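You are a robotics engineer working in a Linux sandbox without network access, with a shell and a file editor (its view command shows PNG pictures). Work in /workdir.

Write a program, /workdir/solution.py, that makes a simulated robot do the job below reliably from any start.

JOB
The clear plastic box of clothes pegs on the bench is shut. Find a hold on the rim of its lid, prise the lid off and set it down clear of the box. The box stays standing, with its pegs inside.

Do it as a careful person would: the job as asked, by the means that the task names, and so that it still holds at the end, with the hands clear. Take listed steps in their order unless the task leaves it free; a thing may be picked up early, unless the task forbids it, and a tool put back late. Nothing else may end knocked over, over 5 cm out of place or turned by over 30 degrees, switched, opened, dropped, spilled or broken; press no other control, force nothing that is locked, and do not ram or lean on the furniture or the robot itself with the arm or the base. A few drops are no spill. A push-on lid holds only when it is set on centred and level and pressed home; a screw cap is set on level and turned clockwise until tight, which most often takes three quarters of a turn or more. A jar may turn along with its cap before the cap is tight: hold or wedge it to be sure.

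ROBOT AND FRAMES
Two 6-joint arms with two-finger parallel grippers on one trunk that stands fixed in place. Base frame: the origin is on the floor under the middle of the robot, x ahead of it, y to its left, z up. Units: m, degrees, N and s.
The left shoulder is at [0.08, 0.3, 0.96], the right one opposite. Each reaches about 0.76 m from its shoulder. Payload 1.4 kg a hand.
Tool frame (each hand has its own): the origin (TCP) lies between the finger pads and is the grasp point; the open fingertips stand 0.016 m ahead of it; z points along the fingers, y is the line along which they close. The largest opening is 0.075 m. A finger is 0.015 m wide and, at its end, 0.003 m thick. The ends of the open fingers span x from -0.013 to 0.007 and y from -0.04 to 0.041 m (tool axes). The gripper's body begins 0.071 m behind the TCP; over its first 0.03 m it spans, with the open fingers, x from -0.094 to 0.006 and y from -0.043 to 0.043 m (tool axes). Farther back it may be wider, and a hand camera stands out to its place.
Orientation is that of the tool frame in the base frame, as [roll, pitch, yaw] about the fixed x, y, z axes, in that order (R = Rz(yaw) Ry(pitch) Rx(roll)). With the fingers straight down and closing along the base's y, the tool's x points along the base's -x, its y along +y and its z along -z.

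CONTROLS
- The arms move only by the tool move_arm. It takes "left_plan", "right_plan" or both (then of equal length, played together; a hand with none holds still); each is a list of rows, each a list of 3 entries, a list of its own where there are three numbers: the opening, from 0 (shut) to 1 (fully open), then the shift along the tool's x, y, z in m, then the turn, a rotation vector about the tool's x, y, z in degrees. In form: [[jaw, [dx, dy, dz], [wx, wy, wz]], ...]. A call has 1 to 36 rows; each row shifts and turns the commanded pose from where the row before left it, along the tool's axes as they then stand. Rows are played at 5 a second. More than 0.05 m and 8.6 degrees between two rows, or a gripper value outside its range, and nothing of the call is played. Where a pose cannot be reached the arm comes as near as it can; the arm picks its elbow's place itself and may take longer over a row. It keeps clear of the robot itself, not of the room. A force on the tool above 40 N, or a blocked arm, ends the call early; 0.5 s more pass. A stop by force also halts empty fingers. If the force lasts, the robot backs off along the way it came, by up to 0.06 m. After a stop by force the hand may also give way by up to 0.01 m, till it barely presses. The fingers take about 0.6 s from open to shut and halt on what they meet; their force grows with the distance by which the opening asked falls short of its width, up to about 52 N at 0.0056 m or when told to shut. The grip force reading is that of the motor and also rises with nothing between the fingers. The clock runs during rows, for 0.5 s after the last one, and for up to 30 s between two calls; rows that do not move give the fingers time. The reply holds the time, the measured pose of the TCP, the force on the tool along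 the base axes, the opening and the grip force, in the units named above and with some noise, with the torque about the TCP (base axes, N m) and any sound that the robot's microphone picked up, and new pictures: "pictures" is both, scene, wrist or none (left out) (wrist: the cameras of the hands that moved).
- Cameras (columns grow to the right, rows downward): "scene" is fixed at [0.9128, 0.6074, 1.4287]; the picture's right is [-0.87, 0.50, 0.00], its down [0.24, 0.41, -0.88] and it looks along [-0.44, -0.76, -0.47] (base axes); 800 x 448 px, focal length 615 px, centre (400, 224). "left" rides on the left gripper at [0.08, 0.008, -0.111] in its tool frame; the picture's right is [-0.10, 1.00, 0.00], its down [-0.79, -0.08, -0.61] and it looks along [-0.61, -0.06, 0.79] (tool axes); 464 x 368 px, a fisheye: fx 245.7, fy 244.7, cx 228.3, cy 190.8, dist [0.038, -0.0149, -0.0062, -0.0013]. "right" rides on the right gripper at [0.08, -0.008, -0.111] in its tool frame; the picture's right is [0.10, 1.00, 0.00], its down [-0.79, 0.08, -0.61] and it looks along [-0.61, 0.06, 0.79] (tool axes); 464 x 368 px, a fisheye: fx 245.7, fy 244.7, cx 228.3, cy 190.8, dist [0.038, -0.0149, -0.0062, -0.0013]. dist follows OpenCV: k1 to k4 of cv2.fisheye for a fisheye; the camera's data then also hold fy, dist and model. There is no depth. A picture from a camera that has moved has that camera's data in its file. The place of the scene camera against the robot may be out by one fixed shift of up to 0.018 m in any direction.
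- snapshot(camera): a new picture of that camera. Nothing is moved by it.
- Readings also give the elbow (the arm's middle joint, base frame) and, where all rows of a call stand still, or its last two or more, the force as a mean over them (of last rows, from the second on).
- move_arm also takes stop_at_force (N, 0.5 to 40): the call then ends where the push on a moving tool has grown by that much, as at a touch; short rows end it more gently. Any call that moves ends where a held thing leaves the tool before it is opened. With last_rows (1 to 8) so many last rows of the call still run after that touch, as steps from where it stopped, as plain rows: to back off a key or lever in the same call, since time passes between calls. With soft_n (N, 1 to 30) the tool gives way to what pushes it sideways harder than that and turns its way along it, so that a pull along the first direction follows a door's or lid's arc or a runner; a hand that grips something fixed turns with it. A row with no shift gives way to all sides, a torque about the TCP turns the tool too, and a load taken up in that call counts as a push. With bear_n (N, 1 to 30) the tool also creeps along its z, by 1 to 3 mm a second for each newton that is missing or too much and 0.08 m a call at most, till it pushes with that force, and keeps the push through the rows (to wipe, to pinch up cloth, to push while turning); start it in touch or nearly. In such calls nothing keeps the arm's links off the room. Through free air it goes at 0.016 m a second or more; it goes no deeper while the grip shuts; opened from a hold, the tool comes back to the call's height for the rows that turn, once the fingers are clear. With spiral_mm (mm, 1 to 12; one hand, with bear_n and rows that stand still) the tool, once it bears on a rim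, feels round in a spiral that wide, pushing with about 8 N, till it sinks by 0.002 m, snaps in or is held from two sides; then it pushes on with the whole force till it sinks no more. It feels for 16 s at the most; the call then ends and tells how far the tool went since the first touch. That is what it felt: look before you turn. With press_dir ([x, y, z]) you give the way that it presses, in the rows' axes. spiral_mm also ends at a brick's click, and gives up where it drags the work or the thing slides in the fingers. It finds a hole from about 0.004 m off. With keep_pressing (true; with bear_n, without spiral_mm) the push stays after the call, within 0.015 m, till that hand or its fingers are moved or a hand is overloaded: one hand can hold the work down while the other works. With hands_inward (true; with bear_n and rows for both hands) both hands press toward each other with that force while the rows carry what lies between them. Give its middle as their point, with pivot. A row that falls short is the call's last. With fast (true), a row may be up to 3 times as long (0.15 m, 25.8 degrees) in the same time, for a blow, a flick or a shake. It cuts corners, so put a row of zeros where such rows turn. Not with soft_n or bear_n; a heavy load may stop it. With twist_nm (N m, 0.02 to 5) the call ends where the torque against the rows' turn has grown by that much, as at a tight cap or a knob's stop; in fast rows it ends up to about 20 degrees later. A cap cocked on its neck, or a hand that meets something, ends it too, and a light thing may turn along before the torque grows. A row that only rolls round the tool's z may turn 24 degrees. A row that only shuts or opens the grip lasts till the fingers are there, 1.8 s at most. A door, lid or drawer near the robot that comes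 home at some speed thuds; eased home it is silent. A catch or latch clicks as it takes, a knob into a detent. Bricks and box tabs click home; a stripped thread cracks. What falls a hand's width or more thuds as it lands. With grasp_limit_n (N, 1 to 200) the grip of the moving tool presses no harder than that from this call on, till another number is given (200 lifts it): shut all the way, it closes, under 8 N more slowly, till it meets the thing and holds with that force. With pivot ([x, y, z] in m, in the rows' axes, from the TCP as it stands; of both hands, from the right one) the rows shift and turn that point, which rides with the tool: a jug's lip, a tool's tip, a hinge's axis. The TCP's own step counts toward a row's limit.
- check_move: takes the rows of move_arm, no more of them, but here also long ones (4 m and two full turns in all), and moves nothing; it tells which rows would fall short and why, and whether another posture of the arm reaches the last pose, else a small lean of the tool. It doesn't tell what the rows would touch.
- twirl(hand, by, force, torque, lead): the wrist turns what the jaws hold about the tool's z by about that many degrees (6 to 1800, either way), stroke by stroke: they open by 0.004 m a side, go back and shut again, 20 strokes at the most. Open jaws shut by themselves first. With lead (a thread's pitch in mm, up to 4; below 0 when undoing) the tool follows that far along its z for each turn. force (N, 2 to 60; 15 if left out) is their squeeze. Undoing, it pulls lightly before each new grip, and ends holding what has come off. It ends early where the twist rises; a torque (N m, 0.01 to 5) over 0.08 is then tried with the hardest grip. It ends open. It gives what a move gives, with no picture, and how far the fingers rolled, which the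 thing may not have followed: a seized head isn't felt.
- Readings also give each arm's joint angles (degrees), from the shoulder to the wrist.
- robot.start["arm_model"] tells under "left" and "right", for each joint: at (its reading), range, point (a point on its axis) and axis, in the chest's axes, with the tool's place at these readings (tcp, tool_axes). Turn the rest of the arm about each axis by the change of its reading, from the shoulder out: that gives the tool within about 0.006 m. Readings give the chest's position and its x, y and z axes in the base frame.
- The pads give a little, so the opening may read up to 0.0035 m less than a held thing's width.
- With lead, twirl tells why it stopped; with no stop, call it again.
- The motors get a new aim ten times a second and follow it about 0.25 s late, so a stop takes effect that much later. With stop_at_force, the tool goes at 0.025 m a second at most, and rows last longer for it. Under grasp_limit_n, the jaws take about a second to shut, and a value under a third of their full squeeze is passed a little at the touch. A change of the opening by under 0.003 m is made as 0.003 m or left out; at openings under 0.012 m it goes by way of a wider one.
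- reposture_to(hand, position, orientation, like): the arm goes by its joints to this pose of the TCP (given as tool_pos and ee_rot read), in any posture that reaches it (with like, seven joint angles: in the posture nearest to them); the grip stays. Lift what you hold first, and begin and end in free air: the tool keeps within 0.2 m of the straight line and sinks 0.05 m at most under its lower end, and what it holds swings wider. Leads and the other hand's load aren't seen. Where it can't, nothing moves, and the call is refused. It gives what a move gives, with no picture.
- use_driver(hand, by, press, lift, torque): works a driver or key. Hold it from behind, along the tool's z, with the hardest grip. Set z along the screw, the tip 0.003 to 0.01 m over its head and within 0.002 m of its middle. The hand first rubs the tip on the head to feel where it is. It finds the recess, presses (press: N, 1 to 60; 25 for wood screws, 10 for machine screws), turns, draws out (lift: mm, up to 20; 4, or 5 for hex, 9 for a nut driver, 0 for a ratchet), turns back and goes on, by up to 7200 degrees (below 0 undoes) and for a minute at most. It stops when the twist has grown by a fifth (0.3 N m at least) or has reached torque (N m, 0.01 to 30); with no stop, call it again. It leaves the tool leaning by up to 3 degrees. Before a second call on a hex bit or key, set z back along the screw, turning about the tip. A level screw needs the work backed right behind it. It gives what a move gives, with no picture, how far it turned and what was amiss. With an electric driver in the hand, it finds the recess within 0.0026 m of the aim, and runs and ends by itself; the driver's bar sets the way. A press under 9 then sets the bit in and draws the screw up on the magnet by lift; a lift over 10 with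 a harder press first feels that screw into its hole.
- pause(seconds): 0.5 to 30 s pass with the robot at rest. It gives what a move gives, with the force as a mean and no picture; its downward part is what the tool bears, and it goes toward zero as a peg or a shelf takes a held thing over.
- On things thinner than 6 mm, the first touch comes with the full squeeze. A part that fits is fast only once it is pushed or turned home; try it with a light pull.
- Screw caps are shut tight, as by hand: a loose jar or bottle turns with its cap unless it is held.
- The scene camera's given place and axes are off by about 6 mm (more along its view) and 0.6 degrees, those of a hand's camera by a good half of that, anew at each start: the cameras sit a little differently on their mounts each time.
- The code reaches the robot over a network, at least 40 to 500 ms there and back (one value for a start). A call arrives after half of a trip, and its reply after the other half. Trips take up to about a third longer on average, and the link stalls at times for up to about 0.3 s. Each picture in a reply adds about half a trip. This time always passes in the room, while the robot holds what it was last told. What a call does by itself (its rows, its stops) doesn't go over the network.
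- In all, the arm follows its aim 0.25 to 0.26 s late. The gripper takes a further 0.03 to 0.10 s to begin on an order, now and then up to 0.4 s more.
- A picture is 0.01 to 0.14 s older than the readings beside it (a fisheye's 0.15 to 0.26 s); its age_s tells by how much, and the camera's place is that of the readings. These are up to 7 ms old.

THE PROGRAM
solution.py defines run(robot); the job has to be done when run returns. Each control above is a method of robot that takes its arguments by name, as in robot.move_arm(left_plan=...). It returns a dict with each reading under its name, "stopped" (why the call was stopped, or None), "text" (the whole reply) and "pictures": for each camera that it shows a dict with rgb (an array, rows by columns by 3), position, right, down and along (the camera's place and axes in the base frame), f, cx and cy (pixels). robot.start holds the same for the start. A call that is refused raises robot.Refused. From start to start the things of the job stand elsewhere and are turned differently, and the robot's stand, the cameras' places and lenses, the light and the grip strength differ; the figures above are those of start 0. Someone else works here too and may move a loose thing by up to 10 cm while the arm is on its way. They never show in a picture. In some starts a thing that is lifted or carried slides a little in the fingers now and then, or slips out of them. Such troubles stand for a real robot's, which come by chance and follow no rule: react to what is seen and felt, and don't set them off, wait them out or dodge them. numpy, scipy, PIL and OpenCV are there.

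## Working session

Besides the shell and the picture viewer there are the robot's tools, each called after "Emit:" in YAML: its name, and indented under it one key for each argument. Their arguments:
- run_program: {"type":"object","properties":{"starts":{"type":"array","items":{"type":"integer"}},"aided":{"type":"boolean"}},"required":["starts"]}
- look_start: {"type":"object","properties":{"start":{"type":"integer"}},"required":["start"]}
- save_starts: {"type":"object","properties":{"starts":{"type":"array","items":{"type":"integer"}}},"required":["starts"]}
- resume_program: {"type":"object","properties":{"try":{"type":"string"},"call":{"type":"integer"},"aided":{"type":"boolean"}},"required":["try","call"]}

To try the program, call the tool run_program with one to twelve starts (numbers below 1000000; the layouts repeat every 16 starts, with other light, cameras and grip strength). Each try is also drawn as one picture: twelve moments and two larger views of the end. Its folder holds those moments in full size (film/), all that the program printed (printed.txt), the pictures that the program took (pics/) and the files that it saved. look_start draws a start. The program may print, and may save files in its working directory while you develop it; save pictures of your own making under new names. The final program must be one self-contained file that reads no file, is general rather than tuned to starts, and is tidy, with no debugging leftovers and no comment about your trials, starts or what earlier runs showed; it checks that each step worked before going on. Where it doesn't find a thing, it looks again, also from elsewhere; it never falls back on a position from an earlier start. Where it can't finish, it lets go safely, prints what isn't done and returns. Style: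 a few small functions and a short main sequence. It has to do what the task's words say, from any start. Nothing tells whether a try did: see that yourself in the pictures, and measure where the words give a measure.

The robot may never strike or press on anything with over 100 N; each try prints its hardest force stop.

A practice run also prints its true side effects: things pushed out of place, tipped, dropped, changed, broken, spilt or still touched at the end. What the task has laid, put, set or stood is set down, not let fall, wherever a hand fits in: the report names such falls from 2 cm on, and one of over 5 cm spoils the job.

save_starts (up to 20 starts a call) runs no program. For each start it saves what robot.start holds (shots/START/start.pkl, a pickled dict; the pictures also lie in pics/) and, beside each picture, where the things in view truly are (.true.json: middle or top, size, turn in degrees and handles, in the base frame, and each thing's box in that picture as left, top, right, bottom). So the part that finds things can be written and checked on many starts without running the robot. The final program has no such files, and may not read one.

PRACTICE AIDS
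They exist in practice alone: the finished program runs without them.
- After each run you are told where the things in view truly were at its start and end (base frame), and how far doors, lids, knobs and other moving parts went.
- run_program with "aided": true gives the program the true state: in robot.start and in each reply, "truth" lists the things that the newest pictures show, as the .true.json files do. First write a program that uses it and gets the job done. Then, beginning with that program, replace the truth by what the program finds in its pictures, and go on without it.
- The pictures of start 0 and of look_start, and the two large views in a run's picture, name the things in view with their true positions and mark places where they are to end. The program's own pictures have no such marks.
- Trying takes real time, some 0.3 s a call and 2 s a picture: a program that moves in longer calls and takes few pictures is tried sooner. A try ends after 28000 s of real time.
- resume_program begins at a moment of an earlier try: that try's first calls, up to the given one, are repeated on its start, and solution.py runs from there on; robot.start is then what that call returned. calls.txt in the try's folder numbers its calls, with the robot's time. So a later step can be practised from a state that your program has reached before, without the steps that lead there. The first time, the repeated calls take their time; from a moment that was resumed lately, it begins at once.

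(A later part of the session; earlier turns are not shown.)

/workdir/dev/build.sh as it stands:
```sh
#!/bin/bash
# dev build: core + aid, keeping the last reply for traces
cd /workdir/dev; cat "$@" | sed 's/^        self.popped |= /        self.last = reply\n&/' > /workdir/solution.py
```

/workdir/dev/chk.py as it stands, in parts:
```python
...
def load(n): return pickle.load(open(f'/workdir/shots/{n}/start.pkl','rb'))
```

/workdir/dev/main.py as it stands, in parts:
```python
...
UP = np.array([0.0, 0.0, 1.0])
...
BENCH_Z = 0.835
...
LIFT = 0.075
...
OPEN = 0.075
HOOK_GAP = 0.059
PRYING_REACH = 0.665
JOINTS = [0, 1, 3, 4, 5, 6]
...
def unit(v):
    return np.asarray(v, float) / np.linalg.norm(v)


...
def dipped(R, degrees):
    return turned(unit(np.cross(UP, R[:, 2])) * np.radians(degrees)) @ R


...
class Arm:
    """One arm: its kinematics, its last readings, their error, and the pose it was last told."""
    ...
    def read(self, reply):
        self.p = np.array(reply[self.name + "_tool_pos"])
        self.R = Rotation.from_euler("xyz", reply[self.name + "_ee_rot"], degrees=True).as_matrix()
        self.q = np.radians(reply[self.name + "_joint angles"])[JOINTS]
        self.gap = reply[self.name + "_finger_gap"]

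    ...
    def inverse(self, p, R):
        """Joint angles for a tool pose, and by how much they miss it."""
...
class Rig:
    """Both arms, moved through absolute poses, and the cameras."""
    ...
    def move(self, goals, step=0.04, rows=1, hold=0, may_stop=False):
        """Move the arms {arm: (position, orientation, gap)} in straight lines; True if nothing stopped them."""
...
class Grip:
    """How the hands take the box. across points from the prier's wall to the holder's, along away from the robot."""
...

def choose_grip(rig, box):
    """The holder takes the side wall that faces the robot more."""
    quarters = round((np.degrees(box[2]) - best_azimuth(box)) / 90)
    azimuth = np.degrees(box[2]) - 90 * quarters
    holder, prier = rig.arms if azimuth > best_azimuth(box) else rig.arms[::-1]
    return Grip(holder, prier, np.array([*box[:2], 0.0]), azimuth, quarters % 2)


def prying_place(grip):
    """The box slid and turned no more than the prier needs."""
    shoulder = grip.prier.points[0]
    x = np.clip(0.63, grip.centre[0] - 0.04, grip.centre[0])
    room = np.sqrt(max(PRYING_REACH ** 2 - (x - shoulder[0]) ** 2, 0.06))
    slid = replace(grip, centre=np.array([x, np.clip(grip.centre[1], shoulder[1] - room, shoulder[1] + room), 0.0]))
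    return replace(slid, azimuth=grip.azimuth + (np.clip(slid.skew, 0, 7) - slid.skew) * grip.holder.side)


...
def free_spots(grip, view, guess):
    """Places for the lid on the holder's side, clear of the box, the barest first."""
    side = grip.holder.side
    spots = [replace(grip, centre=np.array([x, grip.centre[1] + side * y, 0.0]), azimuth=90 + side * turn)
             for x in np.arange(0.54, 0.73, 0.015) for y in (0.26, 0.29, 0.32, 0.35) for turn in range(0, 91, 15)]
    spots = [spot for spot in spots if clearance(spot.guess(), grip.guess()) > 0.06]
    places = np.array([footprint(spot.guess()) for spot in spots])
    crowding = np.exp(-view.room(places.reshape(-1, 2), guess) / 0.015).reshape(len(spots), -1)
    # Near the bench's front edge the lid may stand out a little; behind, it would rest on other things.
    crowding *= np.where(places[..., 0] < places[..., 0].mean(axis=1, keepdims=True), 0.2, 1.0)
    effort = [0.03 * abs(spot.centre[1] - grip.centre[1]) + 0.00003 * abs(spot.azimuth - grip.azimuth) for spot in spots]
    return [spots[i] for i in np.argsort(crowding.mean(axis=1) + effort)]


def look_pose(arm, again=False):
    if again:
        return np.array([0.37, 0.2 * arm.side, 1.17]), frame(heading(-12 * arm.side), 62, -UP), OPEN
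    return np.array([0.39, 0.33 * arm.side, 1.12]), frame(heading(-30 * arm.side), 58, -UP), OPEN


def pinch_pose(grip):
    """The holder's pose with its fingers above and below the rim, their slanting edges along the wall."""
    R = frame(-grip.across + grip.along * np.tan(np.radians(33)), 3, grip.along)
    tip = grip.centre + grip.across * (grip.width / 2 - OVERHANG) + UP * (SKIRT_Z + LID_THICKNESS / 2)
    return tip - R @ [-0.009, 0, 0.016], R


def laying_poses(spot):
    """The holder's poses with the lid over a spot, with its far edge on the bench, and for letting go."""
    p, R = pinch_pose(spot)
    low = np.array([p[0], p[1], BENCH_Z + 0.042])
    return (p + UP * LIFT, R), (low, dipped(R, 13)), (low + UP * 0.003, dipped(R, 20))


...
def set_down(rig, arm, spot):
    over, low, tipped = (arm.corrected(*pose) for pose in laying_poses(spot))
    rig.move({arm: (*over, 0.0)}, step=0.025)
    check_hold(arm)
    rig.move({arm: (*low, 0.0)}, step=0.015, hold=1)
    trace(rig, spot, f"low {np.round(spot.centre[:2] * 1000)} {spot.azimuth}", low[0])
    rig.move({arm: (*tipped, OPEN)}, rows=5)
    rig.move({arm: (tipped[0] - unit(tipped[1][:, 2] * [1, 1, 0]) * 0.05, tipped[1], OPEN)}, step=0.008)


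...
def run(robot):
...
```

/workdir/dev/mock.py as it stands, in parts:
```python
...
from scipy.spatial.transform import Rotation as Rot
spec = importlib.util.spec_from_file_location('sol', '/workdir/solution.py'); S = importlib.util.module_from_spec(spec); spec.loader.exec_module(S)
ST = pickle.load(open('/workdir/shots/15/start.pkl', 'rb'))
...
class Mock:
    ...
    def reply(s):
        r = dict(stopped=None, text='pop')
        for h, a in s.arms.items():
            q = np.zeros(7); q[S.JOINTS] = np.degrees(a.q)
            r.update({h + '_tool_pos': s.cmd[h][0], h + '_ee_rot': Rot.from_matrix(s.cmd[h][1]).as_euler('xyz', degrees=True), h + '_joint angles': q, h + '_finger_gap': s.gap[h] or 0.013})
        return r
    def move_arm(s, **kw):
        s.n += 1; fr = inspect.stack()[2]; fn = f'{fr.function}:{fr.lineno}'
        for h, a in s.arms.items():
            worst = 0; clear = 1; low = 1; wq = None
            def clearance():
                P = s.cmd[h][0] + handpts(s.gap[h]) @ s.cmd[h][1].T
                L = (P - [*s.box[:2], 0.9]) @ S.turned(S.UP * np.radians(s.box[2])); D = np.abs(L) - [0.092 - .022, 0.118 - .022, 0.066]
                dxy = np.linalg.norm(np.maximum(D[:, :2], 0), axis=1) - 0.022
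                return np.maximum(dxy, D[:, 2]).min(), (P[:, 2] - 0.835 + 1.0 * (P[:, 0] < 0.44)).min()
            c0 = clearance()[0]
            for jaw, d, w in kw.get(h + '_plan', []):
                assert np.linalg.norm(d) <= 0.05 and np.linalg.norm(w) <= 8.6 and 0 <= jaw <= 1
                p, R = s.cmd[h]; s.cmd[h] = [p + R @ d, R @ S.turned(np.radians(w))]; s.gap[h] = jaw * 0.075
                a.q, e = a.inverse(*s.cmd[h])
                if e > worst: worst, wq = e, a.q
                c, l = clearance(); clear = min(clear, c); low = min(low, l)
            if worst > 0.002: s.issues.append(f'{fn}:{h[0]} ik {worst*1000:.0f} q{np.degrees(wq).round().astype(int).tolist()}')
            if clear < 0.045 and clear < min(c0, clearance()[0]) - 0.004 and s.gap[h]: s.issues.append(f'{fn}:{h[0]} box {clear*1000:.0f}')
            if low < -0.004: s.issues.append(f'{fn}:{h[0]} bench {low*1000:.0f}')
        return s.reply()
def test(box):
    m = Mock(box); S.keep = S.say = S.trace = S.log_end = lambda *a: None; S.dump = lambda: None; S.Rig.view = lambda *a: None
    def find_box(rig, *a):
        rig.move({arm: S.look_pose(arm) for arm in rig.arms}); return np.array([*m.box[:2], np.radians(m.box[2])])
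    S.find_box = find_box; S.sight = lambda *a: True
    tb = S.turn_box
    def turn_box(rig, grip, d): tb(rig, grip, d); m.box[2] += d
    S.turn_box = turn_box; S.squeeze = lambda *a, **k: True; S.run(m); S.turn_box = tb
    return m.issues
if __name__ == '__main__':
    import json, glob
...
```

View /tmp/m.png

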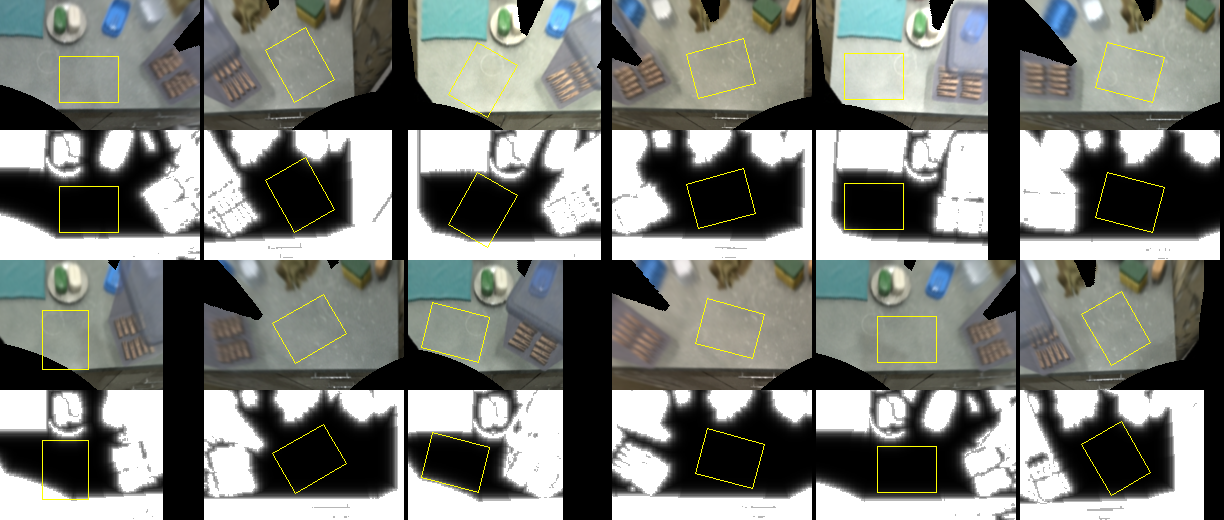

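```bash
cd /workdir; sed -i 's/np.argsort(crowding.mean(axis=1) + effort)/np.argsort(crowding.mean(axis=1) + 0.1 * crowding.max(axis=1) + effort)/' dev/main.py; python3 - <<'E'
s=open('dev/mock.py').read()
a=s.index("def test(box):"); b=s.index("if __name__")
s=s[:a]+'''class FakeView:
    def __init__(s, edge): s.edge = edge
    def room(s, P, g): return np.clip(np.minimum(np.minimum(P[:, 0] - s.edge, s.edge + .27 - P[:, 0]), P[:, 1] + .53), 0, 1)
    def fit(s, m, g): return g, 1
def test(box):
    m = Mock(box); S.keep = S.trace = S.log_end = S.log_sight = lambda *a: None; S.dump = lambda: None; fv = FakeView(np.clip(box[0] - .12, .47, .54)); S.Rig.view = lambda *a: fv
    S.say = lambda *a: m.issues.append(' '.join(map(str, a)))
    def find_box(rig, *a):
        rig.move({arm: S.look_pose(arm) for arm in rig.arms}); return np.array([*m.box[:2], np.radians(m.box[2])]), {a: (fv, None) for a in rig.arms}
    S.find_box = find_box; S.sight = lambda rig, arm, grip, *a: grip
    tb, sd = S.slide_box, S.set_down
    def slide_box(rig, grip, to, **k): tb(rig, grip, to, **k); m.box[2] += to.azimuth - grip.azimuth; m.box[:2] = to.centre[:2]; m.info = getattr(m, 'info', f'{grip.holder.name[0]} w{grip.width} turn {to.azimuth - grip.azimuth:.0f} {np.round((to.centre - grip.centre)[:2] * 1000)}')
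    def set_down(rig, arm, spot): m.info += f' spot {spot.centre[:2].round(2)} {spot.azimuth}'; sd(rig, arm, spot)
    S.lid_is_laid = lambda rig: (find_box(rig), True)[1]
    S.slide_box, S.set_down = slide_box, set_down; S.squeeze = lambda *a, **k: True
    m.pop = False
    S.run(m); S.slide_box, S.set_down = tb, sd
    return getattr(m, 'info', ''), m.issues
'''+s[b:]
s=s.replace("r = dict(stopped=None, text='pop')","r = dict(stopped=None, text='pop' if any(f.function == 'hook_rim' for f in inspect.stack(0)) else '')").replace("fr = inspect.stack()[2]","fr = inspect.stack(0)[2]")
s=s.replace("sol = importlib","sol = importlib").replace("spec.loader.exec_module(S)","sys.modules['sol'] = S; spec.loader.exec_module(S)")
open('dev/mock.py','w').write(s)
E
dev/build.sh main.py aid.py; python3 dev/mock.py; python3 dev/mock.py 1
```

```text
0 [0.609, -0.072] 122.0 ('l w0.184 turn -32 [0. 0.] spot [0.62 0.25] 180', [])
1 [0.616, 0.006] -15.0 ('r w0.236 turn 9 [0. 0.] spot [ 0.62 -0.28] 0', [])
2 [0.59, 0.149] 104.0 ('r w0.184 turn 0 [0. 0.] spot [ 0.6 -0.2] 0', [])
3 [0.564, -0.076] -11.0 ('r w0.236 turn 0 [0. 0.] spot [ 0.59 -0.37] 0', [])
4 [0.586, -0.089] 112.0 ('l w0.184 turn -24 [0. 0.] spot [0.6  0.23] 180', [])
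5 [0.583, -0.004] -119.0 ('r w0.184 turn 22 [0. 0.] spot [ 0.6  -0.32] 0', [])
6 [0.601, -0.016] -70.0 ('l w0.184 turn -15 [0. 0.] spot [0.6 0.3] 180', [])
7 [0.665, -0.1] -93.0 ('l w0.184 turn 0 [-35.   0.] spot [0.66 0.19] 180', [])
8 [0.581, 0.037] -166.0 ('l w0.236 turn -3 [0. 0.] spot [0.59 0.33] 180', [])
9 [0.583, 0.19] -33.0 ('l w0.184 turn -38 [  0. -79.] spot [0.6  0.54] 180', [])
10 [0.617, -0.063] 98.0 ('l w0.184 turn -7 [0. 0.] spot [0.62 0.23] 180', [])
11 [0.663, -0.084] -87.0 ('l w0.184 turn -4 [-33.   0.] spot [0.66 0.21] 180', [])
12 [0.593, 0.051] -151.0 ('l w0.236 turn -17 [0. 0.] spot [0.57 0.4 ] 135', ['set_down:583:l ik 9 q[-42, 19, 147, -40, 42, -118]'])
13 [0.597, 0.148] 178.0 ('r w0.236 turn 10 [0. 0.] spot [ 0.59 -0.2 ] 60', [])
14 [0.605, -0.108] -38.0 ('r w0.236 turn 23 [ 0. 27.] spot [ 0.6  -0.43] 15', [])
15 [0.56, 0.026] 0.0 ('r w0.236 turn 0 [0. 0.] spot [ 0.59 -0.26] 0', [])
0.55 -0.2 1 ('l w0.236 turn 0 [0. 0.] spot [0.59 0.15] 105', ['set_down:583:l ik 15 q[-14, 24, 138, -34, 40, -118]'])
0.55 -0.2 25 ('l w0.236 turn -18 [0. 0.] spot [0.59 0.12] 105', [])
0.55 -0.2 44 ('l w0.236 turn -37 [0. 0.] spot [0.59 0.15] 105', ['set_down:583:l ik 15 q[-14, 24, 138, -34, 40, -118]'])
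0.55 0 1 ('l w0.236 turn 0 [0. 0.] spot [0.59 0.29] 180', [])
0.55 0 25 ('l w0.236 turn -18 [0. 0.] spot [0.59 0.32] 180', [])
0.55 0 44 ('l w0.236 turn -37 [0. 0.] spot [0.59 0.32] 180', [])
0.55 0.2 1 ('l w0.236 turn 0 [  0. -51.] spot [0.59 0.52] 180', [])
0.55 0.2 25 ('l w0.236 turn -23 [  0. -51.] spot [0.59 0.52] 180', ['pinch_rim:474:l ik 15 q[3, 15, 169, -88, 83, -92]', 'pinch_rim:477:l ik 11 q[4, 16, 167, -88, 84, -92]', 'slide_box:492:l ik 13 q[7, 19, 164, -88, 87, -92]'])
0.55 0.2 44 ('l w0.236 turn -42 [  0. -51.] spot [0.59 0.49] 180', ['slide_box:492:l ik 10 q[17, 19, 164, -88, 102, -91]', 'slide_box:492:l ik 6 q[21, 19, 163, -88, 111, -91]'])
0.68 -0.2 1 ('l w0.236 turn 0 [-40.   0.] spot [0.66 0.15] 105', ['pinch_rim:474:l ik 2 q[17, 89, 2, 15, 34, -105]', 'pinch_rim:477:l ik 4 q[23, 87, 18, -10, 39, -96]', 'pinch_rim:478:l ik 4 q[23, 87, 19, -11, 40, -96]', 'pinch_rim:481:l ik 4 q[23, 87, 17, -10, 39, -96]', 'slide_box:492:l ik 3 q[22, 90, 12, -8, 38, -96]', 'lift_lid:564:l ik 12 q[22, 84, 8, 2, 38, -96]', 'set_down:578:l ik 639 q[18, 118, 2, 88, 29, -111]', 'set_down:580:l ik 537 q[-14, 118, 2, 88, 19, -118]', 'set_down:582:l ik 454 q[-8, 118, 2, 88, 43, -118]', 'set_down:583:l ik 453 q[-8, 118, 2, 88, 44, -118]', 'find_box:55:l ik 578 q[-13, 118, 2, 88, 64, -45]'])
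0.68 -0.2 25 ('l w0.236 turn -19 [-40.   0.] spot [0.66 0.12] 105', [])
0.68 -0.2 44 ('l w0.236 turn -38 [-40.   0.] spot [0.66 0.12] 105', [])
0.68 0 1 ('l w0.236 turn 0 [-40.   0.] spot [0.66 0.29] 180', [])
0.68 0 25 ('l w0.236 turn -18 [-40.   0.] spot [0.65 0.32] 120', ['set_down:583:l ik 18 q[-30, 30, 125, -28, 39, -118]'])
0.68 0 44 ('l w0.236 turn -37 [-40.   0.] spot [0.66 0.32] 180', [])
0.68 0.2 1 ('l w0.236 turn -10 [ -40. -175.] spot [0.66 0.52] 180', [])
0.68 0.2 25 ('l w0.236 turn -34 [ -40. -175.] spot [0.66 0.52] 180', [])
0.68 0.2 44 ('l w0.236 turn -53 [ -40. -175.] spot [0.66 0.49] 180', [])
```

```bash
cd /workdir; python3 - <<'E'
s=open('dev/main.py').read()
a=s.index("def choose_grip(rig, box):"); b=s.index("def prying_place(grip):")
s=s[:a]+'''def choose_grip(rig, box):
    """The grip within the holder's reach for which the box has to be turned least."""
    grips = [Grip(holder, prier, np.array([*box[:2], 0.0]), np.degrees(box[2]) % 180 - 90 * quarters, quarters % 2)
             for holder, prier in (rig.arms, rig.arms[::-1]) for quarters in range(-2, 3)]
    return min((grip for grip in grips if -20 < grip.skew < 75),
               key=lambda grip: abs(grip.skew - 3) + 3000 * grip.holder.inverse(*pinch_pose(grip))[1])


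'''+s[b:]
s=s.replace('''    """The holder's poses with the lid over a spot, with its far edge on the bench, and for letting go."""
    p, R = pinch_pose(spot)
    low = np.array([p[0], p[1], BENCH_Z + 0.042])
    return (p + UP * LIFT, R), (low, dipped(R, 13)), (low + UP * 0.003, dipped(R, 20))''','''    """The holder's poses with the lid over a spot, with its far edge on the bench, for letting go, and clear of it."""
    p, R = pinch_pose(spot)
    low = np.array([p[0], p[1], BENCH_Z + 0.042])
    clear = low - unit(R[:, 2] * [1, 1, 0]) * 0.05
    return (p + UP * LIFT, R), (low, dipped(R, 13)), (low + UP * 0.003, dipped(R, 20)), (clear + UP * 0.003, dipped(R, 20))''')
s=s.replace("over, low, tipped = (","over, low, tipped, clear = (").replace('''    rig.move({arm: (tipped[0] - unit(tipped[1][:, 2] * [1, 1, 0]) * 0.05, tipped[1], OPEN)}, step=0.008)''','''    rig.move({arm: (*clear, OPEN)}, step=0.008)''')
s=s.replace("PRYING_REACH = 0.665","PRYING_REACH = 0.68")
open('dev/main.py','w').write(s)
E
python3 -c "
import sys,pickle; sys.path.insert(0,'dev'); from main import *
a=Arm('left',pickle.load(open('shots/15/start.pkl','rb'))); print(a.points.round(3), np.degrees(a.limits).round())"
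dev/build.sh main.py aid.py; python3 dev/mock.py | grep -E "^(9|12|14|7) |ik|box|bench"; python3 dev/mock.py 0 | cut -c1-220
```

```text
[[0.06  0.3   0.919]
 [0.08  0.3   0.96 ]
 [0.198 0.3   1.196]
 [0.441 0.3   1.126]
 [0.48  0.3   1.052]
 [0.441 0.3   1.016]] [[-148.  -88.    2.  -88.    2. -118.]
 [ 173.  118.  175.   88.  178.  118.]]
7 [0.665, -0.1] -93.0 ('l w0.184 turn 0 [-35.   0.] spot [0.66 0.19] 180', [])
9 [0.583, 0.19] -33.0 ('l w0.184 turn -36 [  0. -56.] spot [0.6  0.54] 180', [])
12 [0.593, 0.051] -151.0 ('l w0.236 turn -17 [0. 0.] spot [0.6  0.37] 180', [])
14 [0.605, -0.108] -38.0 ('r w0.236 turn 20 [0. 1.] spot [ 0.6  -0.43] 15', [])
0.55 -0.2 1 ('l w0.184 turn 0 [0. 0.] spot [0.59 0.09] 165', [])
0.55 -0.2 25 ('l w0.184 turn -18 [0. 0.] spot [0.59 0.12] 165', [])
0.55 -0.2 44 ('l w0.184 turn -37 [0. 0.] spot [0.59 0.15] 165', [])
0.55 0 1 ('l w0.184 turn 0 [0. 0.] spot [0.6  0.29] 180', [])
0.55 0 25 ('l w0.184 turn -18 [0. 0.] spot [0.6  0.32] 180', [])
0.55 0 44 ('l w0.184 turn -37 [0. 0.] spot [0.6  0.35] 180', [])
0.55 0.2 1 ('l w0.184 turn 0 [  0. -29.] spot [0.6  0.52] 180', [])
0.55 0.2 25 ('l w0.184 turn -21 [  0. -29.] spot [0.6  0.55] 180', [])
0.55 0.2 44 ('l w0.184 turn -40 [  0. -29.] spot [0.6  0.55] 180', [])
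0.68 -0.2 1 ('r w0.184 turn 5 [-40. 145.] spot [ 0.63 -0.49] 0', [])
0.68 -0.2 25 ('l w0.184 turn -19 [-40.   0.] spot [0.66 0.15] 180', [])
0.68 -0.2 44 ('l w0.184 turn -38 [-40.   0.] spot [0.66 0.15] 180', [])
0.68 0 1 ('l w0.184 turn 0 [-40.   0.] spot [0.66 0.29] 180', [])
0.68 0 25 ('l w0.184 turn -18 [-40.   0.] spot [0.66 0.32] 180', [])
0.68 0 44 ('l w0.184 turn -37 [-40.   0.] spot [0.66 0.35] 180', [])
0.68 0.2 1 ('l w0.184 turn -7 [ -40. -145.] spot [0.66 0.52] 180', [])
0.68 0.2 25 ('l w0.184 turn -31 [ -40. -145.] spot [0.66 0.55] 180', [])
0.68 0.2 44 ('l w0.184 turn -50 [ -40. -145.] spot [0.66 0.55] 180', [])
```

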